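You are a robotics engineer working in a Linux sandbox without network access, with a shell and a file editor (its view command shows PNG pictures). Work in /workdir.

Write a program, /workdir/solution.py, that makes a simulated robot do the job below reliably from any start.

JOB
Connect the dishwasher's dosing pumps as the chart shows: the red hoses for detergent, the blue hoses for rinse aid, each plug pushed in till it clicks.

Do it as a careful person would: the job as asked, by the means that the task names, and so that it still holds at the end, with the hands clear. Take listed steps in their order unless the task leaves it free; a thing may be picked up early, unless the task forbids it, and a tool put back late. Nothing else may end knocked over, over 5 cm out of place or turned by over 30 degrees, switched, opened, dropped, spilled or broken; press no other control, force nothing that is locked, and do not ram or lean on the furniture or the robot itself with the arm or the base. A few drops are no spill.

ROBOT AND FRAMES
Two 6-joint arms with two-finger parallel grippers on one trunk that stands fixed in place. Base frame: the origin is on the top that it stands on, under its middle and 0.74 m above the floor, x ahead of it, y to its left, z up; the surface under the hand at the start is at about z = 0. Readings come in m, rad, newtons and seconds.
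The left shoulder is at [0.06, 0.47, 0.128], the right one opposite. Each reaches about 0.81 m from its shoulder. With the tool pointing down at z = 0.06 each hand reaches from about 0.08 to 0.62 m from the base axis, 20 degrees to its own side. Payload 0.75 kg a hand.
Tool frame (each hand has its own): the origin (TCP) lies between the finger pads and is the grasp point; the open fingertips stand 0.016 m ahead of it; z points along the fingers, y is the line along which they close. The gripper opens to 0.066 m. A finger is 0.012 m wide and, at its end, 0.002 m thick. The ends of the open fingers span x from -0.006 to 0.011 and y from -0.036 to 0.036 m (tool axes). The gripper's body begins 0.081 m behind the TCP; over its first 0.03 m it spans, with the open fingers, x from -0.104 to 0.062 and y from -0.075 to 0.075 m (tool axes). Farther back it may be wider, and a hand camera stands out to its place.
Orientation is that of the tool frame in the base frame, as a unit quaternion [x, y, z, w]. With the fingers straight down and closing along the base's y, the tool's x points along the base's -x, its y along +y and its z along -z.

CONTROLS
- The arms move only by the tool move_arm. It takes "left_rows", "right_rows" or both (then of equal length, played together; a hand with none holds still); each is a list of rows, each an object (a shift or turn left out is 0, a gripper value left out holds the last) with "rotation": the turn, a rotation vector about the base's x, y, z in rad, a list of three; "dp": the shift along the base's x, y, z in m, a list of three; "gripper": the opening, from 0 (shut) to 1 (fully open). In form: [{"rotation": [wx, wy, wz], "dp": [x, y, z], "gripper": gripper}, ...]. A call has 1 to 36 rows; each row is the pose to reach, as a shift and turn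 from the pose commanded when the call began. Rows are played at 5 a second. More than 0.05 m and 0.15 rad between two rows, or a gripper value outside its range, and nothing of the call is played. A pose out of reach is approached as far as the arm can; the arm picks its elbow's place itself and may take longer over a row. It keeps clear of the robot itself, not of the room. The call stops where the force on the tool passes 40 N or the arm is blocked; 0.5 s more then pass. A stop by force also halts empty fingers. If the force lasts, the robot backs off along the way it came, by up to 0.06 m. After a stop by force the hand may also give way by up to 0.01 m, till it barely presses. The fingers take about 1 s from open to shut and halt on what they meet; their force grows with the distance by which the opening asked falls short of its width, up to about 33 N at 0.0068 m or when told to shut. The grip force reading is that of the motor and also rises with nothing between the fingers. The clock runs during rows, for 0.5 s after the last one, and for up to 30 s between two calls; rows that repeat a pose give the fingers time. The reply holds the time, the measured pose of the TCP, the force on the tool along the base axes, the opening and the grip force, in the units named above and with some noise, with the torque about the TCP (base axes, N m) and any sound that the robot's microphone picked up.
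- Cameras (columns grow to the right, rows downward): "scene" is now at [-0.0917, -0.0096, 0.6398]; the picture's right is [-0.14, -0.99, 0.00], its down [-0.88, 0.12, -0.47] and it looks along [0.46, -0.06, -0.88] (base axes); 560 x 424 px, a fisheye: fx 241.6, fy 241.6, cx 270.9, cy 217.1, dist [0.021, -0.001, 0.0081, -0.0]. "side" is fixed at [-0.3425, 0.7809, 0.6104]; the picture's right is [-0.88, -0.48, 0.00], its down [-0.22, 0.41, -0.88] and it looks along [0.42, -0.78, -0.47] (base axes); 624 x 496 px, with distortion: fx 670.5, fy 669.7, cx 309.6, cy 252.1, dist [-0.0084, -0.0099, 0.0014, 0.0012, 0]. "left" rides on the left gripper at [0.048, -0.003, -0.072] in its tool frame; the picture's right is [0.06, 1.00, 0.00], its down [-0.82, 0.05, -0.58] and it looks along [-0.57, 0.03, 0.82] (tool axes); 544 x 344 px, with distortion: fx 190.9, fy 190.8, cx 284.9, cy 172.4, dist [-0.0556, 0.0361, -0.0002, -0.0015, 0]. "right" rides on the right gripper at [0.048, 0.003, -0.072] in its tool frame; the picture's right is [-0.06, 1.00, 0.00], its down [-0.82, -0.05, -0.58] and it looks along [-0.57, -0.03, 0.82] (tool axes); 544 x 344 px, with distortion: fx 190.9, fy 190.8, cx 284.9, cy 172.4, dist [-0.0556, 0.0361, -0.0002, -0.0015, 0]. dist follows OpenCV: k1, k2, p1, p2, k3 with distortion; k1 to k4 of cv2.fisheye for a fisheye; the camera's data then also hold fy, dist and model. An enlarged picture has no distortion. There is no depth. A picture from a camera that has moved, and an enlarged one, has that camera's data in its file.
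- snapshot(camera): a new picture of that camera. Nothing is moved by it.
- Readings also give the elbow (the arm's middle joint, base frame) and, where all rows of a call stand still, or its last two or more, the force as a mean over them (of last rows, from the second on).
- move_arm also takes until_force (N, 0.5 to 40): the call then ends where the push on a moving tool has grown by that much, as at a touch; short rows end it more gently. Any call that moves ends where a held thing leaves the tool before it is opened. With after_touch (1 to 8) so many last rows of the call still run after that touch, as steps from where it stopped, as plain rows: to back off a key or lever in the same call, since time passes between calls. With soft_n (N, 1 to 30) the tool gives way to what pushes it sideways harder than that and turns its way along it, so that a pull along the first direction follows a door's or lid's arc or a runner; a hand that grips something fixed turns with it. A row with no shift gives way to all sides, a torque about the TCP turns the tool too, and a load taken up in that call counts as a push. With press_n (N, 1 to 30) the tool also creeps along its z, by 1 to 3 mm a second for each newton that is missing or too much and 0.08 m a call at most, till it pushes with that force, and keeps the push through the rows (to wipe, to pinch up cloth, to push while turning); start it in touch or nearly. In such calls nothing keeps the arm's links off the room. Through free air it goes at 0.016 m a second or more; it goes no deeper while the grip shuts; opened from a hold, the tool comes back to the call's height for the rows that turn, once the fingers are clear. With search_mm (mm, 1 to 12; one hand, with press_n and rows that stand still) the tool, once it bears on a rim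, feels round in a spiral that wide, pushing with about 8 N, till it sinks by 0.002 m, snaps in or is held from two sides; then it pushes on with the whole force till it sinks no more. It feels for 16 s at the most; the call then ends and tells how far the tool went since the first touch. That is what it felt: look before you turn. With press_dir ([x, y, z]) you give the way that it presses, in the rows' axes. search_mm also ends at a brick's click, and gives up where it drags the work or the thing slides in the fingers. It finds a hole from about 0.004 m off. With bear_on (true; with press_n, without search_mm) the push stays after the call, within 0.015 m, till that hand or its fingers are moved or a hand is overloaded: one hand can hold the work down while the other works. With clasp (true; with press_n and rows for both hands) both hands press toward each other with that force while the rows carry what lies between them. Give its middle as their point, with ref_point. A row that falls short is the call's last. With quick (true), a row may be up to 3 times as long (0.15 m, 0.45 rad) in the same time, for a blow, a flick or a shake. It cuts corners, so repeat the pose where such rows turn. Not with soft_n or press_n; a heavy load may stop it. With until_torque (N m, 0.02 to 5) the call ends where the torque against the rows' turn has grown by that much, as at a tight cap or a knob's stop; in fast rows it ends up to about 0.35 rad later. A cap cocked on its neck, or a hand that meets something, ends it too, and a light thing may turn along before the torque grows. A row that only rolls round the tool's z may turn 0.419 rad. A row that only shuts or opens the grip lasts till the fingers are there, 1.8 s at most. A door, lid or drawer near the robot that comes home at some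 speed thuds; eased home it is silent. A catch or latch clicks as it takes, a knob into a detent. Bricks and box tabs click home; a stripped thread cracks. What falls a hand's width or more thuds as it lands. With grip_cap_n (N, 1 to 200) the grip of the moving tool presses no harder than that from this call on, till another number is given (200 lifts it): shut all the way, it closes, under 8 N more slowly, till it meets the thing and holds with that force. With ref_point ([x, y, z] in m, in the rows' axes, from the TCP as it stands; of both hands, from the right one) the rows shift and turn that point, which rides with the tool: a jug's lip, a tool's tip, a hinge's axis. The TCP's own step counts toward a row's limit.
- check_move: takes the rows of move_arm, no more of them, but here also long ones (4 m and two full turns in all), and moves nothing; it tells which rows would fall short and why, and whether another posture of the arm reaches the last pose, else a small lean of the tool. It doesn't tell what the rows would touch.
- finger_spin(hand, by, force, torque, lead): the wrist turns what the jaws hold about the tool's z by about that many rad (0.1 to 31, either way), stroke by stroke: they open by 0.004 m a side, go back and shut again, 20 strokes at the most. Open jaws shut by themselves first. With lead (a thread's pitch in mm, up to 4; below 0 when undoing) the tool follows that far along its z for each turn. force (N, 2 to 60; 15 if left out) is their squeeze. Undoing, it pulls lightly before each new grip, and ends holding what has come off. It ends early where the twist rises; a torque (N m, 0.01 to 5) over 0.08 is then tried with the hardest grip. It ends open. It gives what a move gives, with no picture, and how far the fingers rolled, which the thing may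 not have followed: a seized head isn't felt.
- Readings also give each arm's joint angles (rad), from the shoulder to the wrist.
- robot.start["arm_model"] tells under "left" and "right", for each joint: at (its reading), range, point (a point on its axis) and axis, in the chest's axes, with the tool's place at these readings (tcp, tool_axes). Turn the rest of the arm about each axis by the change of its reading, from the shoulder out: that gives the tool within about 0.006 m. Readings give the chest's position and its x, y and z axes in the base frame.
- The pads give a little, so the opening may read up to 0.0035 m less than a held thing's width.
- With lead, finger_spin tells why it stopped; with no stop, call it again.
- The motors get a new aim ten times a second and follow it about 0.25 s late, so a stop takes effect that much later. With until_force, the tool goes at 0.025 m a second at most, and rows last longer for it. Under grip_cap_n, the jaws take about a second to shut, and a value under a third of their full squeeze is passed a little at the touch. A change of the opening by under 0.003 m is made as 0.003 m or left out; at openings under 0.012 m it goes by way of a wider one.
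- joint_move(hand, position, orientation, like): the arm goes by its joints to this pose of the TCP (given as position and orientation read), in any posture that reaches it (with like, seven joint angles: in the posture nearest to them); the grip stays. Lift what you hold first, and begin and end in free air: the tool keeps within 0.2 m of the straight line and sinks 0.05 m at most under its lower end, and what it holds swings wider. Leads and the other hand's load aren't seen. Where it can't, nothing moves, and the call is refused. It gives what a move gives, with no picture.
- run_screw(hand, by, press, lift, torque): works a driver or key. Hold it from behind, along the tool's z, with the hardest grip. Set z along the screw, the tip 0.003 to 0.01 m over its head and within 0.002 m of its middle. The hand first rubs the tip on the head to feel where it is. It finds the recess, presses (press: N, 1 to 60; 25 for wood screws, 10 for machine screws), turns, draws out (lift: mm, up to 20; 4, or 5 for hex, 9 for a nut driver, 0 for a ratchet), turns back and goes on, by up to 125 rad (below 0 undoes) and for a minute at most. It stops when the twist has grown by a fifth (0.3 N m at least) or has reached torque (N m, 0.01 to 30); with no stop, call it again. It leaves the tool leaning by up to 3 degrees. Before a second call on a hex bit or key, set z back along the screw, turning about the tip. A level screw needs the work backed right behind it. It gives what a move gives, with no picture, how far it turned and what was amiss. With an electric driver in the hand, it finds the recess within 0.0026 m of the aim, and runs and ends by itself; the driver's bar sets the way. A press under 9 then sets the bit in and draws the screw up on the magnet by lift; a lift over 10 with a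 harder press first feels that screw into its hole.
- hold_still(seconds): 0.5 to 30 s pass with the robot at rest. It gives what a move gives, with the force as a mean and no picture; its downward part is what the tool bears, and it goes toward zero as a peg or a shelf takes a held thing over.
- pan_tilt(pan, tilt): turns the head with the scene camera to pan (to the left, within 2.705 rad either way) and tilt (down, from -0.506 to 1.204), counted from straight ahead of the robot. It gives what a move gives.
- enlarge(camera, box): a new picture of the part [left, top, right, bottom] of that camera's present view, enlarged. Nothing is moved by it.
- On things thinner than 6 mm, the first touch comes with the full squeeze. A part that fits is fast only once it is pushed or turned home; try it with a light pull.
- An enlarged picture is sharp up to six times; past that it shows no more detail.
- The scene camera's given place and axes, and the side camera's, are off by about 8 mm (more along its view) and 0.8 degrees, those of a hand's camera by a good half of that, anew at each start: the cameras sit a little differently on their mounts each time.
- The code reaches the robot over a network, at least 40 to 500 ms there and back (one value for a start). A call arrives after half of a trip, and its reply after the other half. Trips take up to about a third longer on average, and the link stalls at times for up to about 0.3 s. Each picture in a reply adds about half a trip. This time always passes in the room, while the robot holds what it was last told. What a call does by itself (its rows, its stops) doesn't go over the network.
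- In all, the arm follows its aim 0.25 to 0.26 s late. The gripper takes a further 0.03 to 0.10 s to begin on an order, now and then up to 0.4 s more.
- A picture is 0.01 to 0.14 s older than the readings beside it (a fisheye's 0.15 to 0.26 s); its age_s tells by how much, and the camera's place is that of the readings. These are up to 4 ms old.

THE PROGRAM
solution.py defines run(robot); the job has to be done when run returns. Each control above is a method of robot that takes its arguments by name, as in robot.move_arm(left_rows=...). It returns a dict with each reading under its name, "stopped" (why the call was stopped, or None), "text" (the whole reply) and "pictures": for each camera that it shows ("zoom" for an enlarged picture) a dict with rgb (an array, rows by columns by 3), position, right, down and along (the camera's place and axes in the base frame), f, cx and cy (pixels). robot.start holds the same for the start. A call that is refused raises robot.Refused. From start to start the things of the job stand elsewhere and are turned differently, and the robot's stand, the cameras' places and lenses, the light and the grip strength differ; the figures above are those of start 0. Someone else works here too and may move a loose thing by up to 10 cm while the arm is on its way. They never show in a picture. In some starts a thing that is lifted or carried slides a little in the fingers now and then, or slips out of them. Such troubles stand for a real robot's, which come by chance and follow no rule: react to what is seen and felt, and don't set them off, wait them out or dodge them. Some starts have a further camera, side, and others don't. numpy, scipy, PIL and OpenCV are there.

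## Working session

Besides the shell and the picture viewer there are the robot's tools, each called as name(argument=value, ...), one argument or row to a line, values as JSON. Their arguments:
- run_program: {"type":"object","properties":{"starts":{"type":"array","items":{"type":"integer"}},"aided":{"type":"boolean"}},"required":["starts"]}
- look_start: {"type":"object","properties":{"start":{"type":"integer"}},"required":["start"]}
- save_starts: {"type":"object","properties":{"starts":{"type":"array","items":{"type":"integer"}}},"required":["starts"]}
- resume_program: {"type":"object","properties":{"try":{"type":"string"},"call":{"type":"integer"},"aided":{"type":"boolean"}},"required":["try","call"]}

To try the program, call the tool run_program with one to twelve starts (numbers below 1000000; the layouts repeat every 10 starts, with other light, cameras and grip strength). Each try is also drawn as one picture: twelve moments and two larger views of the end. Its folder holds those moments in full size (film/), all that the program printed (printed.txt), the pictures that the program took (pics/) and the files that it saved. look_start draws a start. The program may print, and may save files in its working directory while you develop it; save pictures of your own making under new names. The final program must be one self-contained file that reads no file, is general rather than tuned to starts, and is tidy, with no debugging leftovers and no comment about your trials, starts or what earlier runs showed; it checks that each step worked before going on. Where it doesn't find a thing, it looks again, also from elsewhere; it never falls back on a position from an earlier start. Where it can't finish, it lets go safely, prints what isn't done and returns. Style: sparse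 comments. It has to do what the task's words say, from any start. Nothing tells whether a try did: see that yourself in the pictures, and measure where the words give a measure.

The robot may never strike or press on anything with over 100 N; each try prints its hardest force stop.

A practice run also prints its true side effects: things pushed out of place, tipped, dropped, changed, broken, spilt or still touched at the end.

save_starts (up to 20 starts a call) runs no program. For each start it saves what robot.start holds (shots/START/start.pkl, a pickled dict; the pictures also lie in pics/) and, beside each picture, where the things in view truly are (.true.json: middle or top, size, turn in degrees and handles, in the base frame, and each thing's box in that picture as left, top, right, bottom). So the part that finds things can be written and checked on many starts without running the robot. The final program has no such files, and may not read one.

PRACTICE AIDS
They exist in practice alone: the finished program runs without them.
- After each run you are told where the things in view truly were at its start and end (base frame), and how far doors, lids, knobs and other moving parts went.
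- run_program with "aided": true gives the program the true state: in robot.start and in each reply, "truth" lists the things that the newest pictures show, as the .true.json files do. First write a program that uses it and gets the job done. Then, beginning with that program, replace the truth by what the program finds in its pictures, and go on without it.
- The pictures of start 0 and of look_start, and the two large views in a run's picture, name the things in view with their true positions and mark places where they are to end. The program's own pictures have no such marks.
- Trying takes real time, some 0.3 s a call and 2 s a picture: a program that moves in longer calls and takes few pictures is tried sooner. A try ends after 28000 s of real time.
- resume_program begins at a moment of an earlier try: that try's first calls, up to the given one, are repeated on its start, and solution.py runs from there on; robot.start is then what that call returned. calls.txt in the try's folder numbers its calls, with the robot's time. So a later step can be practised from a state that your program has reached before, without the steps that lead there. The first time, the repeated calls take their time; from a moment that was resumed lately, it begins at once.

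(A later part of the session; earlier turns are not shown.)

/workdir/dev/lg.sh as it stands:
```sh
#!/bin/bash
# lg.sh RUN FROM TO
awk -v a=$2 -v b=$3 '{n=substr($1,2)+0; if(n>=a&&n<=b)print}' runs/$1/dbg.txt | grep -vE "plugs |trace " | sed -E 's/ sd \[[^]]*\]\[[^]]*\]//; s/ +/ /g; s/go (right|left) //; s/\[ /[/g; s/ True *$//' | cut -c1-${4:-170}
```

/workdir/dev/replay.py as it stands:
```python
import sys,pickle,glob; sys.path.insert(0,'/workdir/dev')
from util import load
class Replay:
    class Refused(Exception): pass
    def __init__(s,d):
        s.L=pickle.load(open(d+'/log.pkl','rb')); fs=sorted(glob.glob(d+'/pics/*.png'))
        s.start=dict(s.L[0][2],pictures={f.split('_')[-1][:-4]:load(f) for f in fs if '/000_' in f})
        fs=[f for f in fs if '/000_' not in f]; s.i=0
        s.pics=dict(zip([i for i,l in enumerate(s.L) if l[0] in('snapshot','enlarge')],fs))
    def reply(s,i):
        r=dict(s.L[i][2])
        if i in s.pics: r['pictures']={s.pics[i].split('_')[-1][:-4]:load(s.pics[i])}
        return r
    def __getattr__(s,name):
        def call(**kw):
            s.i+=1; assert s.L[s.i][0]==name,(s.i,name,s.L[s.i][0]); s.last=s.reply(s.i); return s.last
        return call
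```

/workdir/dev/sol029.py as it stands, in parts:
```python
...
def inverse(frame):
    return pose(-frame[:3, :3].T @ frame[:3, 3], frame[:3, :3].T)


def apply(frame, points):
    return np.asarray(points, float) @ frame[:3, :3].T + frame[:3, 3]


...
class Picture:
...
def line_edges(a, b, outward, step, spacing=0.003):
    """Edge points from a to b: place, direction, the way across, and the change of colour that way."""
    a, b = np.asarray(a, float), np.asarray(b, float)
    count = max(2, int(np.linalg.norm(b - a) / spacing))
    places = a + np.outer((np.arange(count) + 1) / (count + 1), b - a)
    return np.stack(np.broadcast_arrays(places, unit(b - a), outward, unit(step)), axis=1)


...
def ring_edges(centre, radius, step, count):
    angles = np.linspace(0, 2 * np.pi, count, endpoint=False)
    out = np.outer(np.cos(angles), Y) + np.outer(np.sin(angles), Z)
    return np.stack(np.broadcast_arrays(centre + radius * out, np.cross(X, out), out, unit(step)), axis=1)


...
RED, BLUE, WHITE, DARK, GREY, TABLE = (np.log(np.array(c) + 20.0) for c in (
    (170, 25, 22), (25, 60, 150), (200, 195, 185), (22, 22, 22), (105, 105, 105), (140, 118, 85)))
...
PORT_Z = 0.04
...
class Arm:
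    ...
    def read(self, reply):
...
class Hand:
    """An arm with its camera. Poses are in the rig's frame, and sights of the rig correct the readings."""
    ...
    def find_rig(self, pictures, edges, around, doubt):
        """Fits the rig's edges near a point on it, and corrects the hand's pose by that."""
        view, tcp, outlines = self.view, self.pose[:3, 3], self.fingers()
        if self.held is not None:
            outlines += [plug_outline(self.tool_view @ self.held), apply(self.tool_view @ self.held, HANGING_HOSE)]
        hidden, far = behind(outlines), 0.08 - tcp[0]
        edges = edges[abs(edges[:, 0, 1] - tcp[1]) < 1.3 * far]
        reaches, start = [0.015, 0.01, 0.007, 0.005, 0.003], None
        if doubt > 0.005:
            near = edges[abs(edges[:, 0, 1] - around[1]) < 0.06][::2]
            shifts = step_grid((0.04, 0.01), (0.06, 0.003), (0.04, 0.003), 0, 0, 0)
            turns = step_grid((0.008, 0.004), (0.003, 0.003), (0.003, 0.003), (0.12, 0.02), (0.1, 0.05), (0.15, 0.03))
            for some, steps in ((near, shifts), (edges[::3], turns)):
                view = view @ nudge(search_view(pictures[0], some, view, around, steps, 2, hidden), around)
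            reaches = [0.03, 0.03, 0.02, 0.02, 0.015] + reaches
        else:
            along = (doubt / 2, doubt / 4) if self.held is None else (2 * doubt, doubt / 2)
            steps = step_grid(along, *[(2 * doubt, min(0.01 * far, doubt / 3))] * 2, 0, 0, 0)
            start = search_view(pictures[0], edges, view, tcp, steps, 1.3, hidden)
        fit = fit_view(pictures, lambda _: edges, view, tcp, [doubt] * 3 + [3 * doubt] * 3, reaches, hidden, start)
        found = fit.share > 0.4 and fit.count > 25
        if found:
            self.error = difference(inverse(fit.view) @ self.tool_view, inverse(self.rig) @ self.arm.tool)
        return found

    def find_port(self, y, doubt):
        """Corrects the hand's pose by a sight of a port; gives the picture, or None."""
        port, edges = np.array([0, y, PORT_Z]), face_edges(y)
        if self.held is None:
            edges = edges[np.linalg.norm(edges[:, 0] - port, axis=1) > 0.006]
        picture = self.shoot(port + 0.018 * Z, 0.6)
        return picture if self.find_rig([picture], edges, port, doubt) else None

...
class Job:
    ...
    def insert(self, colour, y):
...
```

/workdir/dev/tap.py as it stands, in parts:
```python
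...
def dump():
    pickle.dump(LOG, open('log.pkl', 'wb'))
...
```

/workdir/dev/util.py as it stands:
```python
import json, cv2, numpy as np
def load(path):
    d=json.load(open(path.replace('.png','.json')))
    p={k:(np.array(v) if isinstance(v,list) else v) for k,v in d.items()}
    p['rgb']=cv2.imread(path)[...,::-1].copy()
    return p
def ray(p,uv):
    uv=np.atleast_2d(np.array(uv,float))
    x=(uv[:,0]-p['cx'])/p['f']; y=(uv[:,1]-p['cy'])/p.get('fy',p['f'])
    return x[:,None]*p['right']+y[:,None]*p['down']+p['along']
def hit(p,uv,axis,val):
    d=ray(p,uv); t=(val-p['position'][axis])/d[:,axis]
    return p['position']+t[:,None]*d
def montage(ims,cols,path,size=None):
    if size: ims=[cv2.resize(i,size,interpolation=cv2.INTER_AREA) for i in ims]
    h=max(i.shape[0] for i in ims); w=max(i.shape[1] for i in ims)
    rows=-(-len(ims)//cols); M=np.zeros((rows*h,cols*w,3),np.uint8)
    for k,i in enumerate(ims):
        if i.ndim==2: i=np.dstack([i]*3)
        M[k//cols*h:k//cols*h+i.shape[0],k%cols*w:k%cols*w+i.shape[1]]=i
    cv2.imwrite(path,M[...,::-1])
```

```bash
cd /workdir; dev/lg.sh 029_start65 525 612 | grep -v " press"; echo; dev/lg.sh 029_start85 500 530 | grep -v " press"; cat runs/029_start65/printed.txt | head -5
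```

```text
[525] plug [-9.5 -330.8 40.1][1. 0.5 -0.6]truth [0.29, -0.31, 0.04] 179.0 90 (share 0.72 n 226)
[525] SECURE -0.33
[526] [-44.5 -331.1 100. ] miss [-0.4 0.9 -1.1] F [0.5 1.2 -10.8]
[527] reaches True [-19.7 -145. 52.6][
[527] HOLD [0. -35. 0.]
[528] [-37.7 -145. 74.6] miss [0.9 -1.5 -2.1] F [0.2 3.1 5.6]
[529] rig True [-14.9 -26.6 -2. -24.5 57.3 -52.1] (share 0.40 n 50) 
[530] plug [-14.1 -143.5 41.7][3.6 0.5 2.3]truth [0.29, -0.126, 0.04] 182.0 90 (share 0.85 n 292)
[532] [-23.7 -144.6 60.4] miss [0.6 -0.6 -0.8] F [1.9 12.8 -3.1]
[533] plug [-15.4 -143.3 41.4][3.4 0.8 2.5]truth [0.29, -0.126, 0.04] 182.0 90 (share 0.85 n 266)
[534] [-24.9 -144.4 54.1] miss [-1. -1.8 -0.7] F [0. 3.1 6.1]
[535] [-24.9 -144.4 54.1] miss [1.1 0. -0.1] F [-2. -13.3 1.3]
[537] plug [-15.7 -143.5 41.2][3.3 1.1 2.5]truth [0.29, -0.126, 0.04] 182.0 90 (share 0.68 n 214)
[537] grip True 0.0137 [-6.7 0. -5.6] [-0.1 0.4 0.4] 0.68
[549] PUSH False
[551] [-30.8 -148.4 84.6] miss [1.5 1.5 -1.1] F [0.5 -0.8 -9.8] True tip [3.2 -1.3 31.3]
[552] [-37.7 -145. 74.6] miss [1.4 -0.3 2.3] F [-0.1 2.8 6.2]
[553] rig True [-15. -26.5 -2.3 -24.7 51.2 -47.6] (share 0.42 n 61) 
[554] plug [-13.5 -143.3 41.7][4.1 -0.2 1.9]truth [0.29, -0.125, 0.04] 182.0 90 (share 0.80 n 275)
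[556] [-23.2 -144.5 60.2] miss [-0.1 -0.4 1.6] F [-0.7 5.3 3.7]
[557] plug [-15.8 -143. 41.1][4.1 0.4 2.2]truth [0.29, -0.125, 0.04] 182.0 90 (share 0.87 n 271)
[558] [-25.4 -144.3 53.7] miss [0.6 1.3 2. ] F [0.2 0.5 4.8]
[559] [-25.4 -144.3 53.7] miss [-1.3 -0.5 -1.3] F [1.8 2. 3.5]
[560] [-25.4 -144.3 53.7] miss [0.5 0.6 1.8] F [-1.9 -3.4 -6.3]
[561] [-25.4 -144.3 53.7] miss [0.1 0.3 -1. ] F [2.7 11.8 -2.7]
[563] plug [-16.2 -143.1 40.6][3.9 0.6 2. ]truth [0.29, -0.125, 0.04] 181.0 90 (share 0.72 n 225)
[563] grip True 0.0137 [-7.8 0.1 -6.5] [-0.5 0.1 -0.4] 0.72
[575] PUSH False
[577] [-33.4 -149.7 83.2] miss [-0.6 -1.1 -3. ] F [1.8 -1.6 -9.3] True tip [-0.6 -5.4 29. ]
[579] [-37.7 -145. 74.6] miss [-0.5 -0.1 -0.8] F [-1.8 -13.3 0.5]
[580] rig True [-15.2 -26.3 -2.7 -28.6 46.2 -52.4] (share 0.44 n 61) 
[581] plug [-13.5 -143.5 41.5][7.5 -0.4 2.7]truth [0.29, -0.126, 0.04] 183.0 90 (share 0.85 n 292)
[583] [-23.2 -145.6 59.9] miss [0.2 0.4 -1.5] F [2.4 14.4 -3.8]
[584] plug [-17.3 -143.5 40.4][7.1 0.5 3.1]truth [0.29, -0.126, 0.04] 183.0 90 (share 0.87 n 300)
[585] [-26.9 -145.5 52.9] miss [-1.1 -0.5 1.6] F [2.1 2.2 5.8]
[586] [-26.9 -145.5 52.9] miss [0.4 -0.1 -0.5] F [-3.9 -12.4 1.6]
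[588] plug [-17.1 -143.6 40.2][7.3 0.9 2.9]truth [0.29, -0.126, 0.04] 182.0 90 (share 0.37 n 118)
[588] grip True 0.0137 [-7.7 0. -6.2] [-0.1 0.1 0.2] 0.37
[600] PUSH False
[602] [-33.2 -151.1 83.3] miss [-0.6 0.6 -0.9] F [0.8 -0.4 -8.8] True tip [-0.5 -4.6 30.6]
[603] [-37.7 -145. 74.6] miss [0.8 0.8 1.8] F [1.1 3.5 6.7]
[604] rig True [-11.1 -28.1 -3.1 -34.3 69.4 -54.5] (share 0.67 n 93) 
[605] plug [-10.6 -145.8 40.5][9.5 1. 2.4]truth [0.29, -0.126, 0.04] 182.0 90 (share 0.85 n 294)
[605] SECURE -0.145
[606] [-33.2 -146.3 104.8] miss [1. 0.8 -2.8] F [1. -1.3 -8.9]
[607] reaches True [-19.7 -199. 52.6][
[607] HOLD [0. -35. 0.]
[609] [-37.7 -199. 74.6] miss [0.5 -0.2 -1.5] F [-2. -12.9 0.1]
[610] rig True [-12.2 -28.6 -2.8 -34.3 66.6 -65.8] (share 0.88 n 99) 
[611] plug [-10.5 -198.9 40.1][3.3 0.1 -0.5]truth [0.29, -0.179, 0.04] 0.0 91 (share 0.81 n 280)
[611] SECURE -0.199
[612] [-38.3 -199.7 102.5] miss [-0.7 1.5 -2.1] F [0.4 0.5 -8.7]

[500] [-37.7 -145. 74.6] miss [-0.6 -2.6 -0.8] F [-0.1 3.6 6.1]
[501] rig True [17.6 -28.8 -3.4 -37.5 80.2 -72.2] (share 0.52 n 80) 
[502] plug [-12. -145.3 40.9][1.9 1.1 0.3]truth [0.29, -0.125, 0.04] 181.0 90 (share 0.93 n 291)
[505] [-21.5 -145.8 59.7] miss [-0.3 -0.8 -1. ] F [4.4 14.1 -4.3]
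[506] plug [-12.7 -144.9 40.5][1.7 1.4 0.5]truth [0.29, -0.125, 0.04] 181.0 90 (share 0.90 n 282)
[507] [-22.1 -145.4 53.4] miss [-0.2 1.1 1.1] F [-0.2 1.2 5.6]
[508] [-22.1 -145.4 53.4] miss [0.5 -0.2 -0.8] F [1. -0.9 4.4]
[510] plug [-12.8 -145.3 40.4][2.1 1.5 1.8]truth [0.29, -0.126, 0.04] 183.0 90 (share 0.75 n 236)
[510] grip True 0.0138 [-8.5 -0.1 -5.9] [0.7 0.3 1.2] 0.75
[521] PUSH False
[523] [-32.3 -147.1 82.7] miss [-1.7 1.5 -2.8] F [1.2 -1.3 -9.1] True tip [0.2 -1. 27.8]
[524] [-37.7 -145. 74.6] miss [1.8 -0.4 -0.2] F [0. 3.4 6.1]
[525] rig True [18. -28.6 -3.6 -37.1 73.6 -73.2] (share 0.54 n 78) 
[526] plug [-12. -144.8 40.9][2.4 0.7 -1. ]truth [0.29, -0.125, 0.04] 180.0 90 (share 0.89 n 278)
[526] SECURE -0.145
[527] [-36.4 -145.4 104.2] miss [-0.1 0.2 -0.6] F [0.4 -2.2 -10. ]
[528] reaches True [-19.7 -199. 52.6][
[528] HOLD [0. -35. 0.]
[530] [-37.7 -199. 74.6] miss [-0.2 -1. -0.4] F [-0.1 -4.5 2.7]
All eight plugs are clicked in as the chart shows.
|28:0.199D|45:0.33+|84:0.199+|127:0.03+|169:0.145D|191:draw0.145|205:0.145+|250:-0.03D|270:-0.199D|290:-0.199+|336:-0.03+|379:-0.33D|399:-0.145D|416:-0.33+|456:-0.145+|498:.....jjj...
```

```bash
cd /workdir; python3 - <<'E'
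import cv2,numpy as np
ims=[cv2.imread(f'runs/029_start{s}/ov_{n:03d}.jpg') for s,n in ((65,529),(65,604),(85,501),(65,610))]
cv2.imwrite('pics/a.png',np.vstack([np.hstack(ims[:2]),np.hstack(ims[2:])]))
E
cat src/a_vis.py src/b_models.py
```

```text
"""Connects the dosing hoses as the chart shows.

The head camera finds the rig and the hoses. Each hand's camera then measures the plug, its seat in the fingers and
the port, and the plug is pushed in till it clicks. Lengths are in metres, poses are 4 x 4 matrices.
"""

from collections import namedtuple
from itertools import combinations

import cv2
import numpy as np
from scipy.spatial.transform import Rotation

X, Y, Z = np.eye(3)
Fit = namedtuple("Fit", "view share count")


def turn(vector):
    return cv2.Rodrigues(np.asarray(vector, float))[0]


def turn_vector(matrix):
    return Rotation.from_matrix(matrix).as_rotvec()


def pose(place=(0, 0, 0), axes=np.eye(3)):
    out = np.eye(4)
    out[:3, :3], out[:3, 3] = axes, place
    return out


def inverse(frame):
    return pose(-frame[:3, :3].T @ frame[:3, 3], frame[:3, :3].T)


def apply(frame, points):
    return np.asarray(points, float) @ frame[:3, :3].T + frame[:3, 3]


def nudge(step, pivot):
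    """The motion that turns by step[3:] about pivot and shifts by step[:3]."""
    axes = turn(step[3:])
    return pose(pivot - axes @ pivot + step[:3], axes)


def unit(vectors):
    vectors = np.asarray(vectors, float)
    return vectors / (np.linalg.norm(vectors, axis=-1, keepdims=True) + 1e-12)


class Picture:
    def __init__(self, data):
        self.rgb = np.asarray(data["rgb"], np.float32)
        axes = np.column_stack([data["right"], data["down"], data["along"]])
        self.camera = pose(data["position"], Rotation.from_matrix(axes).as_matrix())
        self.focal = np.array([data["f"], data.get("fy", data["f"])], float)
        self.centre = np.array([data["cx"], data["cy"]], float)
        self.dist = np.append(data.get("dist", []), np.zeros(5))
        self.fisheye = data.get("model") == "fisheye"
        self.size = np.array(self.rgb.shape[1::-1])
        self.smooth = cv2.GaussianBlur(self.rgb, (0, 0), 0.8)

    def pixels(self, points):
        """Pixels of points that are given in the camera's frame."""
        xy = points[..., :2] / np.maximum(points[..., 2:], 1e-3)
        r2 = (xy**2).sum(-1, keepdims=True)
        k = self.dist
        if self.fisheye:
            r = np.sqrt(r2) + 1e-9
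            a = np.arctan(r)
            xy = xy * a * (1 + k[0] * a**2 + k[1] * a**4 + k[2] * a**6 + k[3] * a**8) / r
        elif k.any():
            r2 = np.minimum(r2, 5.0)
            skew = k[[3, 2]]
            xy = xy * (1 + k[0] * r2 + k[1] * r2**2 + k[4] * r2**3 + 2 * (xy @ skew)[..., None]) + r2 * skew
        return xy * self.focal + self.centre

    def inside(self, pixels, margin=0):
        return ((pixels >= margin) & (pixels <= self.size - 1 - margin)).all(-1)


def sample(image, pixels):
    grid = np.asarray(pixels, np.float32)
    flat = grid.reshape(-1, 2)
    side = int(np.sqrt(len(flat))) + 1
    square = np.resize(flat, (side, side, 2))
    out = cv2.remap(image, square, None, cv2.INTER_LINEAR, borderMode=cv2.BORDER_REPLICATE)
    return out.reshape(side * side, -1)[:len(flat)].reshape(grid.shape[:-1] + image.shape[2:])


def line_edges(a, b, outward, step, spacing=0.003):
    """Edge points from a to b: place, direction, the way across, and the change of colour that way."""
    a, b = np.asarray(a, float), np.asarray(b, float)
    count = max(2, int(np.linalg.norm(b - a) / spacing))
    places = a + np.outer((np.arange(count) + 1) / (count + 1), b - a)
    return np.stack(np.broadcast_arrays(places, unit(b - a), outward, unit(step)), axis=1)


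def rect_edges(centre, u, v, step):
    centre = np.asarray(centre, float)
    return np.concatenate([line_edges(centre + a - b, centre + a + b, unit(a), step)
                           for a, b in ((u, v), (-u, v), (v, u), (-v, u))])


def ring_edges(centre, radius, step, count):
    angles = np.linspace(0, 2 * np.pi, count, endpoint=False)
    out = np.outer(np.cos(angles), Y) + np.outer(np.sin(angles), Z)
    return np.stack(np.broadcast_arrays(centre + radius * out, np.cross(X, out), out, unit(step)), axis=1)


def behind(outlines, margin=0.006):
    """A test for the pixels that these outlines, in the camera's frame, cover."""
    def hidden(picture, pixels):
        mask = np.zeros(picture.size[::-1], np.uint8)
        for outline in outlines:
            outline = np.round(picture.pixels(outline)).astype(np.int32)
            cv2.fillPoly(mask, [outline], 1)
            cv2.polylines(mask, [outline], True, 1, max(1, int(2 * margin * picture.focal[0])))
        return sample(mask, pixels) > 0
    return hidden


def change_along(change, step):
    """How much of a change of colour goes the way of a step; a step of nothing stands for any way."""
    return np.where(step.any(-1), (change * step).sum(-1), np.linalg.norm(change, axis=-1))


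def find_edges(picture, view, edges, reach, hidden=None):
    """Seeks each edge across itself; gives the pixels found, the normals and how clear each find is."""
    at = picture.pixels(apply(view, edges[:, 0]))
    along, out = (picture.pixels(apply(view, edges[:, 0] + 1e-4 * edges[:, i])) - at for i in (1, 2))
    along = unit(along)
    normal = along[:, ::-1] * [1, -1]
    normal *= np.sign((normal * out).sum(1))[:, None]
    offsets = np.arange(-reach - 2, reach + 3)
    track = at[:, None] + offsets[:, None] * normal[:, None]
    profile = sum(sample(picture.smooth, track + s * along[:, None]) for s in (-1.5, 0, 1.5)) / 3
    slope = change_along(profile[:, 2:] - profile[:, :-2], edges[:, None, 3])
    contrast = change_along(np.log((profile[:, 2:] + 20) / (profile[:, :-2] + 20)), edges[:, None, 3])
    peak = (slope[:, 1:-1] >= slope[:, :-2]) & (slope[:, 1:-1] > slope[:, 2:])
    merit = peak * np.clip(contrast[:, 1:-1], 0, 0.6) * np.exp(-0.5 * (offsets[2:-2] / (reach + 0.5))**2)
    if hidden is not None:
        merit *= ~hidden(picture, track[:, 2:-2])
    rows, best = np.arange(len(at)), merit.argmax(1)
    left, top, right = (slope[rows, best + i] for i in range(3))
    shift = offsets[best + 2] + np.clip(0.5 * (left - right) / np.minimum(left - 2 * top + right, -1e-6), -1, 1)
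    seen = picture.inside(at, 3) & (apply(view, edges[:, 0])[:, 2] > 0.02)
    if hidden is not None:
        seen &= ~hidden(picture, at)
    return at + shift[:, None] * normal, normal, seen * np.clip(merit[rows, best] / 0.1 - 0.3, 0, 1), seen


def fit_view(pictures, edges_of, view, pivot, spread, reaches, hidden=None, start=None):
    """Fits a thing's pose in the camera's frame to its edges. Reaches are angles; spread is the prior's."""
    step = np.zeros(6) if start is None else np.array(start, float)
    prior = np.diag(1 / np.square(spread))
    for reach in reaches:
        finds = []
        for picture in pictures:
            now = view @ nudge(step, pivot)
            edges, span = edges_of(now), max(2, int(reach * picture.focal[0]))
            found, normal, clear, seen = find_edges(picture, now, edges, span, hidden)
            finds.append((picture, edges[seen, 0], found[seen], normal[seen], clear[seen], max(0.6, span / 4)))

        def misses(step):
            now = view @ nudge(step, pivot)
            return np.concatenate([((p.pixels(apply(now, places)) - found) * normal).sum(1) / scale
                                   for p, places, found, normal, _, scale in finds])

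        clear = np.concatenate([f[4] for f in finds])
        for _ in range(4):
            miss = misses(step)
            slope = np.column_stack([(misses(step + d) - miss) / 1e-5 for d in 1e-5 * np.eye(6)])
            weight = clear / (1 + miss**2 / 2)**2
            information = 0.3 * slope.T * weight @ slope + prior
            step = step - np.linalg.solve(information, 0.3 * slope.T * weight @ miss + prior @ step)
    return Fit(view @ nudge(step, pivot), weight.sum() / max(len(weight), 1), weight.sum())


def search_view(picture, edges, view, pivot, steps, blur, hidden=None, most=0.4):
    """Of many steps away from view, the one that lays the edges best on the picture's."""
    logs = np.log(cv2.GaussianBlur(picture.rgb, (0, 0), blur) + 20)
    at = picture.pixels(apply(view, edges[:, 0]))
    keep = picture.inside(at, -40) & (apply(view, edges[:, 0])[:, 2] > 0.02)
    edges, at = edges[keep], at[keep]
    along, out = (picture.pixels(apply(view, edges[:, 0] + 1e-4 * edges[:, i])) - at for i in (1, 2))
    normal = unit(along)[:, ::-1] * [1, -1]
    normal *= blur * np.sign((normal * out).sum(1))[:, None]
    grid = np.dstack(np.meshgrid(*map(np.arange, picture.size)))
    free = np.float32(picture.inside(grid, 2) & (True if hidden is None else ~hidden(picture, grid)))
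    scores = []
    for some in np.array_split(steps, len(steps) // 500 + 1):
        turned = Rotation.from_rotvec(some[:, 3:]).as_matrix()
        places = (edges[:, 0] - pivot) @ turned.transpose(0, 2, 1) + pivot + some[:, None, :3]
        at = picture.pixels(apply(view, places))
        contrast = change_along(sample(logs, at + normal) - sample(logs, at - normal), edges[:, 3])
        scores.append((np.clip(contrast, -most, most) * sample(free, at)).sum(1))
    return steps[np.concatenate(scores).argmax()]


def step_grid(*ranges):
    """All steps that lie within (limit, spacing) on each of the six axes."""
    axes = [np.arange(-round(r[0] / r[1]), round(r[0] / r[1]) + 1) * r[1] if r else [0.0] for r in ranges]
    return np.stack(np.meshgrid(*axes), -1).reshape(-1, 6)


RED, BLUE, WHITE, DARK, GREY, TABLE = (np.log(np.array(c) + 20.0) for c in (
    (170, 25, 22), (25, 60, 150), (200, 195, 185), (22, 22, 22), (105, 105, 105), (140, 118, 85)))


def finger_corners(width, side):
    """A finger's outline as its camera sees it: inner edge, the tip's two corners, outer edge."""
    corners = np.array([[-19.5, 4.8, -35], [-1.3, -0.5, 14.3], [8.7, -0.2, 15.4], [17.4, 21, -30]]) / 1000
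    return (corners + width / 2 * Y) * [1, side, 1]


def finger_edges(width):
    edges = []
    for side in (1, -1):
        a, b, c, d = finger_corners(width, side)
        edges += [line_edges(p, q, out, GREY - DARK, 0.0015)
                  for p, q, out in ((a, b, -side * Y), (b, c, -side * Y), (c, d, X + Z))]
    return np.concatenate(edges)


def finger_outlines(width):
    outlines = []
    for side in (1, -1):
        a, b, c, d = finger_corners(width, side)
        root, wide = a + 0.6 * (a - b), 0.1 * side * Y
        corners = np.array([root, b, c, d, d + wide + 0.001 * X, root + wide])
        outlines.append(np.concatenate([np.linspace(p, q, 8) for p, q in zip(corners, np.roll(corners, -1, 0))]))
    return outlines


# The rig's frame: origin under the middle of the block's face, x into the faces, y to the left.
PORT_Z = 0.04
COLOURS = {"red": RED, "blue": BLUE}
CHART = {"red": (("OUTLET", 0.33), ("IN", 0.199), ("OUT", 0.145), ("WASH", 0.03)),
         "blue": (("OUTLET", -0.33), ("IN", -0.145), ("OUT", -0.199), ("RINSE", -0.03))}
PORTS = [y for ports in CHART.values() for _, y in ports]


def rig_edges(from_above):
    edges = []
    for colour, side in ((RED, 1), (BLUE, -1)):
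        can, pump, block = side * np.array([0.33, 0.172, 0.03])
        for y, face, hole, rim in ((can, colour, 0.0034, 0.0051), (pump + 0.027, WHITE, 0.004, 0),
                                   (pump - 0.027, WHITE, 0.004, 0), (block, DARK, 0.0035, 0.005)):
            label = rect_edges([0, y, 0.062], 0.0219 * Y, 0.0064 * Z, (GREY if face is DARK else face) - DARK)
            edges += [label, ring_edges(np.array([0, y, PORT_Z]), hole, GREY - DARK, 20)]
            if rim:
                edges.append(ring_edges(np.array([0, y, PORT_Z]), rim, face - GREY, 20))
        for y, half, z, face in ((can, 0.045, 0.0017, colour), (pump, 0.05, 0.003, WHITE), (block, 0.027, 0.002, DARK)):
            edges.append(line_edges([0.001, y - half, z], [0.001, y + half, z], -Z, TABLE - face))
        for z, out in ((0.058, -Z), (0.0664, Z)):
            edges.append(line_edges([0, block - 0.018, z], [0, block + 0.018, z], out, DARK - WHITE, 0.002))
        edges += [line_edges([0.003, side * 0.062, 0.005], [0.003, side * 0.062, 0.065], side * Y, TABLE - DARK),
                  rect_edges([0, can, 0.1119], 0.044 * Y, 0.025 * Z, colour - WHITE),
                  ring_edges(np.array([-0.0126, pump, 0.1009]), 0.0081, colour - GREY, 16),
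                  ring_edges(np.array([-0.0076, pump, 0.1009]), 0.0259, WHITE - colour, 32)]
        if from_above:
            edges.append(rect_edges([0.0354, pump, 0.1321], 0.045 * Y, 0.015 * X, WHITE - colour))
            edges += [line_edges([0.002, y, 0], [0.002, y, 0.15], out, TABLE - colour, 0.005)
                      for y, out in ((can + 0.05, Y), (can - 0.05, -Y))]
    return np.concatenate(edges)


def face_edges(y):
    """The finer edges on the face of the canister, pump or block that has a port at y."""
    side, colour = (1, RED) if y > 0 else (-1, BLUE)

    def level(y, half, z, out, step):
        return line_edges([0, y - half, z], [0, y + half, z], out, step, 0.002)

    if abs(y) > 0.3:
        middle, half, ports, face = y, 0.0497, [y], colour
        edges = [level(y, 0.04, 0.0868, -Z, colour - WHITE)]
    elif abs(y) > 0.1:
        middle, half, ports, face = side * 0.172, 0.0536, [side * 0.145, side * 0.199], WHITE
        edges = [ring_edges(np.array([-0.007, middle, 0.1011]), 0.0259, WHITE - colour, 64)]
    else:
        middle, half, ports, face = 0, 0.0619, [y, -y], DARK
        edges = [level(y, 0.018, z, out, DARK - WHITE) for y in ports for z, out in ((0.058, -Z), (0.0664, Z))]
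    for y in ports:
        around_label = GREY if face is DARK else face
        edges += [level(y, 0.02, z, out, around_label - DARK) for z, out in ((0.0556, -Z), (0.0685, Z))]
        edges.append(ring_edges(np.array([0, y, PORT_Z]), 0.00396, GREY - DARK, 24))
        if face is not WHITE:
            edges.append(ring_edges(np.array([0, y, PORT_Z]), 0.00474, face - GREY, 24))
    for s in (1, -1):
        edges.append(line_edges([0.003, middle + s * half, 0.007], [0.003, middle + s * half, 0.06], s * Y,
                                (TABLE - face) * (face is not WHITE), 0.0015))
    return np.concatenate(edges)


RIG_EDGES, RIG_EDGES_FROM_ABOVE = rig_edges(False), rig_edges(True)

# A plug's frame: origin in its middle, x toward the pin. Its body is three eight-cornered rings.
PLUG_HALF, PLUG_Z, HOSE_LENGTH, HOSE_SPREAD = 0.024, 0.0074, 0.38, 0.072
PLUG_RINGS = np.array([[[x, r * np.cos(a), r * np.sin(a)] for a in np.pi / 8 * np.arange(1, 16, 2)]
                       for x, r in ((-0.024, 0.0045), (-0.016, 0.008), (0.01, 0.008))])
HANGING_HOSE = np.array([[-24, 5, 3], [-24, -5, 3], [-50, -8, -30], [-50, 8, -30]]) / 1000


def plug_outline(view):
    corners = apply(view, PLUG_RINGS.reshape(-1, 3))
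    return corners[cv2.convexHull(np.float32(1000 * corners[:, :2] / corners[:, 2:]), returnPoints=False)[:, 0]]


def plug_edges(view, colour):
    """The edges of the facets in sight; across the outline the colour also grows paler."""
    rings, beside, eye = PLUG_RINGS, np.roll(PLUG_RINGS, -1, 1), inverse(view)[:3, 3]
    normals = np.cross(beside[:-1] - rings[:-1], rings[1:] - rings[:-1])
    shown = np.vstack([[eye[0] < -PLUG_HALF] * 8, ((eye - rings[:-1]) * normals).sum(-1) > 0, [False] * 8])
    lines = [(rings[k, i], beside[k, i], shown[k, i], shown[k + 1, i]) for k, i in np.ndindex(3, 8)]
    lines += [(rings[k, i], rings[k + 1, i], shown[k + 1, i - 1], shown[k + 1, i]) for k, i in np.ndindex(2, 8)]
    edges = []
    for a, b, one, other in lines:
        under_hose = a[2] + b[2] < -0.005 and abs(a[1] + b[1]) < 0.009
        steps = [np.zeros(3)] + [COLOURS[colour].mean() - COLOURS[colour]] * int(one != other)
        if (one or other) and not under_hose:
            edges += [line_edges(a, b, unit(a + b + 0.012 * X), step, 0.001) for step in steps]
    return np.concatenate(edges)
```

View /workdir/pics/a.png

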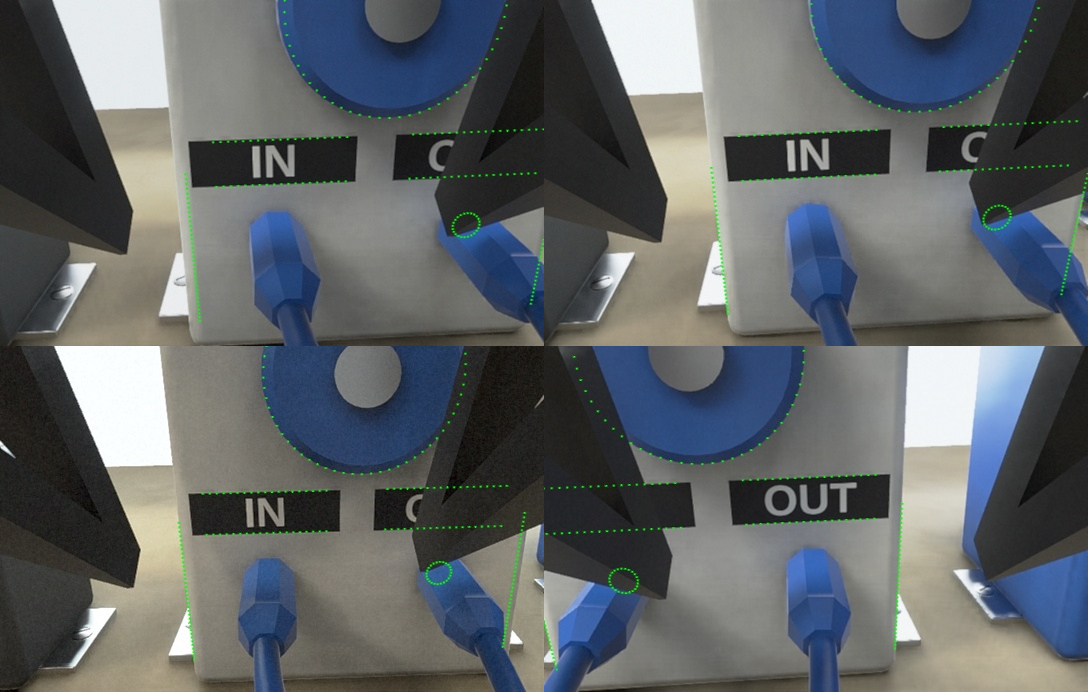

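```bash
cd /workdir; cat dev/ds2.py; cat dev/tap.py; ls -lat dev | head -20; cat /tmp/bash_jobs.1000/2f598095f939/stdout | tail
```

```text
import sys,pickle,importlib,types; sys.path.insert(0,'dev')
from replay import *
run=sys.argv[1]
for s in sys.argv[2:]:
    src=open(f'runs/{run}_start{s}/solution.py').read()
    head=src.split('import pickle, time')[0]; drop=src[src.index('import random'):] if 'import random' in src else ''
    S=types.ModuleType('S'); S.P=lambda *a:None; S.SHORT=[]; exec(head+drop,S.__dict__)
    R=Replay(f'runs/{run}_start{s}'); D=[]; fp=S.Hand.find_plug
    def find_plug(h,colour,guess,searches):
        o=fp(h,colour,guess,searches)
        if searches is S.SEEK_IN_PORT: D.append(dict(s=int(s),run=run,i=R.i,file=R.pics[R.i],prev=R.pics[R.i-1],colour=colour,guess=guess,out=o,view=h.view,tool_view=h.tool_view,width=h.arm.width,truth=R.last.get('truth'),pose=h.pose,fingers=h.fingers()))
        return o
    S.Hand.find_plug=find_plug
    try: S.Job(R).work()
    except Exception as e: print('ended',R.i,repr(e))
    pickle.dump(D,open(f'dev/s{run}_{s}.pkl','wb')); print(s,len(D),R.i,len(R.L),flush=True)


import pickle, time
np.set_printoptions(precision=1, suppress=True, linewidth=200)
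LOG = []
class Tap:
    def __init__(self, robot):
        self._r = robot; self.start = robot.start; self.Refused = robot.Refused; self.last = robot.start
        LOG.append(('start', {}, {k: v for k, v in robot.start.items() if k != 'pictures'}))
    def __getattr__(self, name):
        f = getattr(self._r, name)
        def call(**kw):
            r = f(**kw); self.last = r
            LOG.append((name, kw, {k: v for k, v in r.items() if k != 'pictures'}))
            return r
        return call
def dump():
    pickle.dump(LOG, open('log.pkl', 'wb'))
def ori(yaw, tilt):
    return turn(Z*np.radians(yaw)) @ turn(-Y*np.radians(tilt)) @ np.diag([-1., 1, -1])
def overlay(pic,view,edges,k=1,gamma=0.7):
    im=cv2.resize((255*(pic.rgb/255)**gamma).astype('u1'),None,fx=k,fy=k,interpolation=cv2.INTER_CUBIC)
    for u,v in (pic.pixels(apply(view,edges[:,0]))+0.5)*k-0.5:
        if abs(u)<5000 and abs(v)<5000: cv2.circle(im,(int(u*16),int(v*16)),8,(0,255,0),-1,cv2.LINE_AA,4)
    return im
def mm(f): return f'{f[:3,3]*1000}{np.degrees(turn_vector(f[:3,:3]))}'
def ff(f): return f'(share {f.share:.2f} n {f.count:.0f})'
total 207704
-rw-r--r-- 1 agent agent    41432 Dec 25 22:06 s027_68.pkl
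drwxr-xr-x 2 agent agent     4096 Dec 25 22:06 .
-rw-r--r-- 1 agent agent    57614 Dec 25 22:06 sol029.py
-rw-r--r-- 1 agent agent    57614 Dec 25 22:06 sol.py
-rw-r--r-- 1 agent agent     1119 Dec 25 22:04 r6.py
-rw-r--r-- 1 agent agent     1328 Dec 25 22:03 r5.py
-rw-r--r-- 1 agent agent    41432 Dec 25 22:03 s027_66.pkl
-rw-r--r-- 1 agent agent    41432 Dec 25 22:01 s028_67.pkl
-rw-r--r-- 1 agent agent    41432 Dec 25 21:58 s028_60.pkl
-rw-r--r-- 1 agent agent    41432 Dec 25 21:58 s027_63.pkl
-rw-r--r-- 1 agent agent    41432 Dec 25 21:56 s027_62.pkl
-rw-r--r-- 1 agent agent    41432 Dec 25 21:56 s028_69.pkl
-rw-r--r-- 1 agent agent    41432 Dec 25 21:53 s028_64.pkl
-rw-r--r-- 1 agent agent    41432 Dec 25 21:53 s027_59.pkl
-rw-r--r-- 1 agent agent    41432 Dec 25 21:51 s027_57.pkl
-rw-r--r-- 1 agent agent    41432 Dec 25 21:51 s028_86.pkl
-rw-r--r-- 1 agent agent    41432 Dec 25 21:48 s027_51.pkl
-rw-r--r-- 1 agent agent    41432 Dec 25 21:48 s028_76.pkl
-rw-r--r-- 1 agent agent    41432 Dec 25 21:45 s027_50.pkl
63 8 541 542
66 8 718 719
68 8 564 565
66 8 534 535
76 8 532 533
86 8 589 590
64 8 524 525
69 8 530 531
60 8 610 611
67 8 595 596
```

```bash
cd /workdir; cat dev/r6.py; cat dev/replay.py; ls dev/s02*.pkl | wc -l; grep -hE "^\[[0-9]+\] (rig|SECURE)" runs/029_start85/dbg.txt | tail -18
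```

```text
import sys,pickle,glob,types; sys.path.insert(0,'dev')
from util import *
src=open('dev/sol028.py').read()
def mod(t):
    S=types.ModuleType('S'); exec(t,S.__dict__); return S
A=mod(src); B=mod(src.replace('step_grid((doubt / 2, doubt / 4), *[','step_grid((2 * doubt, doubt / 2), *['))
np.set_printoptions(precision=1,suppress=True,linewidth=200)
def go(S,d):
    h=S.Hand.__new__(S.Hand); h.rig=np.eye(4); h.error=np.zeros(6); h.tool_view=d['tool_view']; h.held=d['held']
    h.arm=types.SimpleNamespace(tool=d['pose'],width=d['width']); y=round(d['around'][1],3)
    e=S.face_edges(y)
    if h.held is None: e=e[np.linalg.norm(e[:,0]-d['around'],axis=1)>0.006]
    return h.find_rig([S.Picture(load(d['files'][0]))],e,d['around'],d['doubt']),h.pose
out=[]
for f in sys.argv[1:]:
    for d in pickle.load(open(f,'rb')):
        if d['kind']!='rig' or len(d['files'])>1 or d['doubt']<0.003: continue
        (a,p),(b,q)=go(A,d),go(B,d); e=(q-p)[:3,3]*1000; out.append(e)
        if a!=b or abs(e).max()>0.7: print(f,d['i'],d['around'][1],d['held'] is None,a,b,e,(p-d['pose'])[:3,3]*1000)
print(len(out),np.std(out,0))
import sys,pickle,glob; sys.path.insert(0,'/workdir/dev')
from util import load
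class Replay:
    class Refused(Exception): pass
    def __init__(s,d):
        s.L=pickle.load(open(d+'/log.pkl','rb')); fs=sorted(glob.glob(d+'/pics/*.png'))
        s.start=dict(s.L[0][2],pictures={f.split('_')[-1][:-4]:load(f) for f in fs if '/000_' in f})
        fs=[f for f in fs if '/000_' not in f]; s.i=0
        s.pics=dict(zip([i for i,l in enumerate(s.L) if l[0] in('snapshot','enlarge')],fs))
    def reply(s,i):
        r=dict(s.L[i][2])
        if i in s.pics: r['pictures']={s.pics[i].split('_')[-1][:-4]:load(s.pics[i])}
        return r
    def __getattr__(s,name):
        def call(**kw):
            s.i+=1; assert s.L[s.i][0]==name,(s.i,name,s.L[s.i][0]); s.last=s.reply(s.i); return s.last
        return call
15
[447] rig True [ 14.8 -28.6  -3.2 -30.5  74.9 -66.5] (share 0.79 n 78) tip [-15.7   0.    1.4]
[473] rig True [ 14.8  -0.8  -4.6 -20.2  48.3  56.9] (share 0.89 n 112) 
[474] SECURE 0.33 True
[478] rig True [ 14.5   2.   -3.1 -11.1  57.4  56.6] (share 0.78 n 93) 
[479] SECURE 0.199 True
[483] rig True [15.1  2.3 -3.  -9.7 54.9 50.3] (share 0.82 n 96) 
[484] SECURE 0.145 True
[489] rig True [15.9  2.  -3.5 -7.3 53.7 48.1] (share 0.82 n 106) 
[490] SECURE 0.03 True
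[496] rig True [ 14.6 -27.8  -4.4 -24.1  87.5 -65.8] (share 0.71 n 78) 
[497] SECURE -0.33 True
[501] rig True [ 17.6 -28.8  -3.4 -37.5  80.2 -72.2] (share 0.52 n 80) 
[525] rig True [ 18.  -28.6  -3.6 -37.1  73.6 -73.2] (share 0.54 n 78) 
[526] SECURE -0.145 True
[531] rig True [ 17.5 -29.5  -3.7 -31.   72.4 -55.3] (share 0.80 n 110) 
[532] SECURE -0.199 True
[537] rig True [ 20.3 -27.5  -5.  -36.3  71.2 -42.2] (share 0.75 n 110) 
[538] SECURE -0.03 True
```

```bash
cd /workdir; cat > dev/r7.py <<'E'
import sys,pickle,glob,types; sys.path.insert(0,'dev')
from util import *
cv2.setNumThreads(1)
src=open('dev/sol029.py').read()
def mod(t):
    S=types.ModuleType('S'); exec(t,S.__dict__); return S
wide=src.replace('(doubt / 2, doubt / 4) if self.held is None else (2 * doubt, doubt / 2)','(2 * doubt, doubt / 2)')
ends=lambda t:t.replace('''        edges.append(ring_edges(np.array([0, y, PORT_Z]), 0.00396''','''        edges += [line_edges([0, y + s * 0.0219, 0.056], [0, y + s * 0.0219, 0.068], s * Y, around_label - DARK, 0.0012) for s in (1, -1)]
        edges.append(ring_edges(np.array([0, y, PORT_Z]), 0.00396''')
V={'old':mod(src),'wide':mod(wide),'ends':mod(ends(src)),'both':mod(ends(wide))}
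np.set_printoptions(precision=1,suppress=True,linewidth=200)
rng=np.random.default_rng(int(sys.argv[1])); res={k:[] for k in V}
for f in sorted(glob.glob('dev/s02*.pkl'))[int(sys.argv[1])::2]:
    for d in pickle.load(open(f,'rb')):
        y=round(d['guess'][1,3],3); err=rng.normal(size=6)*[0.003,0.002,0.0015,0.012,0.012,0.012]
        for k,S in V.items():
            h=S.Hand.__new__(S.Hand); h.rig=np.eye(4); h.error=err.copy(); h.tool_view=d['tool_view']; h.held=None
            h.arm=types.SimpleNamespace(tool=d['pose'],width=d['width'])
            h.shoot=lambda *a: S.Picture(load(d['prev']))
            if h.find_port(y,0.004) is None or d['out'] is None: res[k].append([y,np.nan,np.nan,np.nan]); continue
            plug=S.inverse(h.view)@d['view']@d['out']; t=S.apply(plug,0.024*S.X)
            res[k].append([y,(t[0]+plug[2,3]-0.04)*1000,(t[1]-y)*1000,(t[2]-0.04)*1000])
pickle.dump(res,open(f'dev/r7_{sys.argv[1]}.pkl','wb'))
E
export OMP_NUM_THREADS=1 OPENBLAS_NUM_THREADS=1; (time python3 dev/r7.py 0) 2>&1 | tail -4 & python3 dev/r7.py 1; wait; python3 - <<'E'
import pickle,numpy as np
np.set_printoptions(precision=2,suppress=True,linewidth=200)
A=[pickle.load(open(f'dev/r7_{i}.pkl','rb')) for i in (0,1)]
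for k in A[0]:
    r=np.array(A[0][k]+A[1][k]); print(k,len(r),'fail',np.isnan(r[:,1]).sum(),'med',np.nanmedian(r[:,1:],0),'sd',np.nanstd(r[:,1:],0),'<13',(r[:,1]<13).sum(),'>15',(r[:,1]>15).sum())
    print('   ',[(y,round(float(np.nanmedian(r[r[:,0]==y,1])),1),round(float(np.nanstd(r[r[:,0]==y,1])),1)) for y in sorted(set(r[:,0].tolist()))])
E
```

```text
real	0m29.722s
user	0m27.066s
sys	0m1.996s
old 120 fail 2 med [14.06 -0.    0.03] sd [0.71 0.32 0.46] <13 4 >15 5
    [(-0.33, 14.0, 0.6), (-0.199, 13.7, 0.3), (-0.145, 13.9, 1.1), (-0.03, 14.4, 0.5), (0.03, 14.6, 0.4), (0.145, 14.2, 1.0), (0.199, 13.9, 0.4), (0.33, 13.9, 0.5)]
wide 120 fail 0 med [14.   -0.01  0.07] sd [0.49 0.28 0.39] <13 4 >15 3
    [(-0.33, 13.5, 0.5), (-0.199, 13.8, 0.4), (-0.145, 13.9, 0.4), (-0.03, 14.4, 0.5), (0.03, 14.6, 0.4), (0.145, 14.0, 0.3), (0.199, 13.9, 0.3), (0.33, 13.5, 0.4)]
ends 120 fail 3 med [13.83  0.01  0.15] sd [0.51 0.18 0.36] <13 5 >15 0
    [(-0.33, 13.7, 0.4), (-0.199, 13.8, 0.2), (-0.145, 13.9, 0.4), (-0.03, 13.6, 0.3), (0.03, 13.8, 0.4), (0.145, 14.0, 1.0), (0.199, 14.0, 0.2), (0.33, 13.5, 0.5)]
both 120 fail 0 med [13.83  0.    0.14] sd [0.39 0.17 0.34] <13 4 >15 0
    [(-0.33, 13.6, 0.4), (-0.199, 13.8, 0.2), (-0.145, 13.9, 0.4), (-0.03, 13.6, 0.3), (0.03, 13.8, 0.4), (0.145, 14.0, 0.3), (0.199, 14.0, 0.2), (0.33, 13.4, 0.5)]
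```

```bash
cd /workdir; python3 - <<'E'
import re,glob
for f in sorted(glob.glob('runs/02[5-9]_*/dbg.txt')):
    L=open(f).read().split('\n'); cur=[]
    for i,l in enumerate(L):
        m=re.match(r'\[(\d+)\]\s+press (\d+) \[\s*(\S+)[^\]]*\] T\[\s*(\S+)[^\]]*\] \S+ \S+ E\[[^\]]*\] \[\s*(\S+)',l)
        if m: cur.append(f"{m[2]}:{m[4]}/{float(m[5]):.0f}{'*' if 'snap' in l else ''}")
        elif 'PUSH' in l and cur:
            if float(cur[0].split(':')[1].split('/')[0])>5: print(f[5:16],l[:16],' '.join(cur)[:170])
            cur=[]
E
```

```text
025_start42 [208] PUSH True 0:12./1 4:12./-10 8:13./-13* 14:14./-10
025_start42 [398] PUSH True 0:12./2 4:12./-10 8:12./-14 12:14./-14* 14:14./-19
025_start49 [121] PUSH True 0:12./3 0:12./-13 4:12./-17 8:14./-17* 14:14./-27
025_start49 [407] PUSH True 0:12./-4 0:12./-5 4:12./-7 8:13./-8* 14:13./-9
029_start65 [549] PUSH False 0:14./-4 4:14./-5 8:14./-11 12:14./-14 16:14./-18 20:14./-23 20:14./-22 22:14./-26 24:14./-26 24:14./-28 26:14./-30 6:14./-4
029_start65 [575] PUSH False 0:14./-1 4:14./-7 8:14./-8 12:14./-12 16:14./-17 20:14./-21 20:14./-18 22:14./-23 24:14./-25 24:14./-24 26:14./-29 6:14./-1
029_start65 [600] PUSH False 0:14./-1 4:14./-4 8:14./-7 12:14./-11 16:14./-15 20:14./-23 20:14./-21 22:14./-23 24:14./-25 24:14./-25 26:14./-28 6:14./-2
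029_start72 [104] PUSH True 0:47./-4 0:49./-3 0:50./-4 0:50./-1 2:51./-4 4:51./-5 6:52./-8 6:52./-12 8:55./-10 8:58./-12 8:59./-16 12:59./-19 16:60./-20 20:64./-22* 14:64./-16 17:64./-19 10:64./-7
029_start72 [147] PUSH True 0:47./-5 2:49./3 2:51./1 2:52./-5 2:52./-7 4:52./-6 6:53./-4 6:54./-6 10:56./-8 10:58./-14 10:59./-9 14:59./-13 18:60./-21 18:63./-15* 14:64./-18 17:64./-17 10:64./-7
029_start72 [225] PUSH True 0:47./1 0:48./-5 0:49./-9 2:51./-7 2:53./-10 2:53./-10 6:55./-14 6:57./-11 6:58./-16 6:59./-20 6:59./-20 10:60./-22 14:62./-16 14:64./-23* 14:64./-22 17:64./-25 10:64./-1
029_start72 [280] PUSH True 0:48./-1 0:49./-2 2:51./-2 2:52./-6 2:53./-6 4:54./-8 4:54./-8 6:55./-10 10:58./-10 10:58./-13 14:59./-17 18:60./-22 18:64./-20* 14:64./-19 17:64./-22 10:64./-14
029_start72 [348] PUSH True 0:46./-5 0:46./3 2:48./-2 2:49./-6 2:51./-3 2:52./-7 2:53./-5 6:54./-13 6:55./-15 10:58./-8 10:59./-18 10:59./-12 14:60./-23 18:62./-16 18:64./-19* 14:64./-25 17:64./-17 
029_start72 [411] PUSH True 0:48./1 0:50./-2 0:52./-0 0:52./-10 2:52./-10 4:54./-3 4:57./-7 4:58./-7 4:59./-11 4:59./-15 8:59./-17 12:60./-22 16:64./-16* 14:64./-18 17:64./-21 10:64./-9
029_start72 [454] PUSH True 0:47./2 0:47./-1 2:50./-3 2:52./-4 2:52./0 2:53./-5 6:54./-9 6:54./-4 10:58./-5 10:58./-14 14:59./-18 14:60./-20 18:60./-23 20:64./-19* 14:64./-10 17:64./-21 10:64./-14
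029_start72 [515] PUSH True 0:48./-2 0:49./-3 0:50./-3 0:52./-4 0:52./-5 2:52./-4 4:53./-4 4:53./-8 8:54./-10 8:55./-8 8:57./-9 8:58./-10 8:58./-10 12:59./-15 16:60./-19 16:60./-18 20:64./-18* 14:64
029_start73 [488] PUSH False 0:14./-16 4:14./-28 8:14./-30 12:14./-3 6:14./-4
029_start85 [521] PUSH False 0:14./-1 4:14./-8 8:14./-8 12:14./-12 16:14./-21 20:14./-26 22:14./-28 24:14./-28 24:14./-28 26:14./-31 6:14./-2
```

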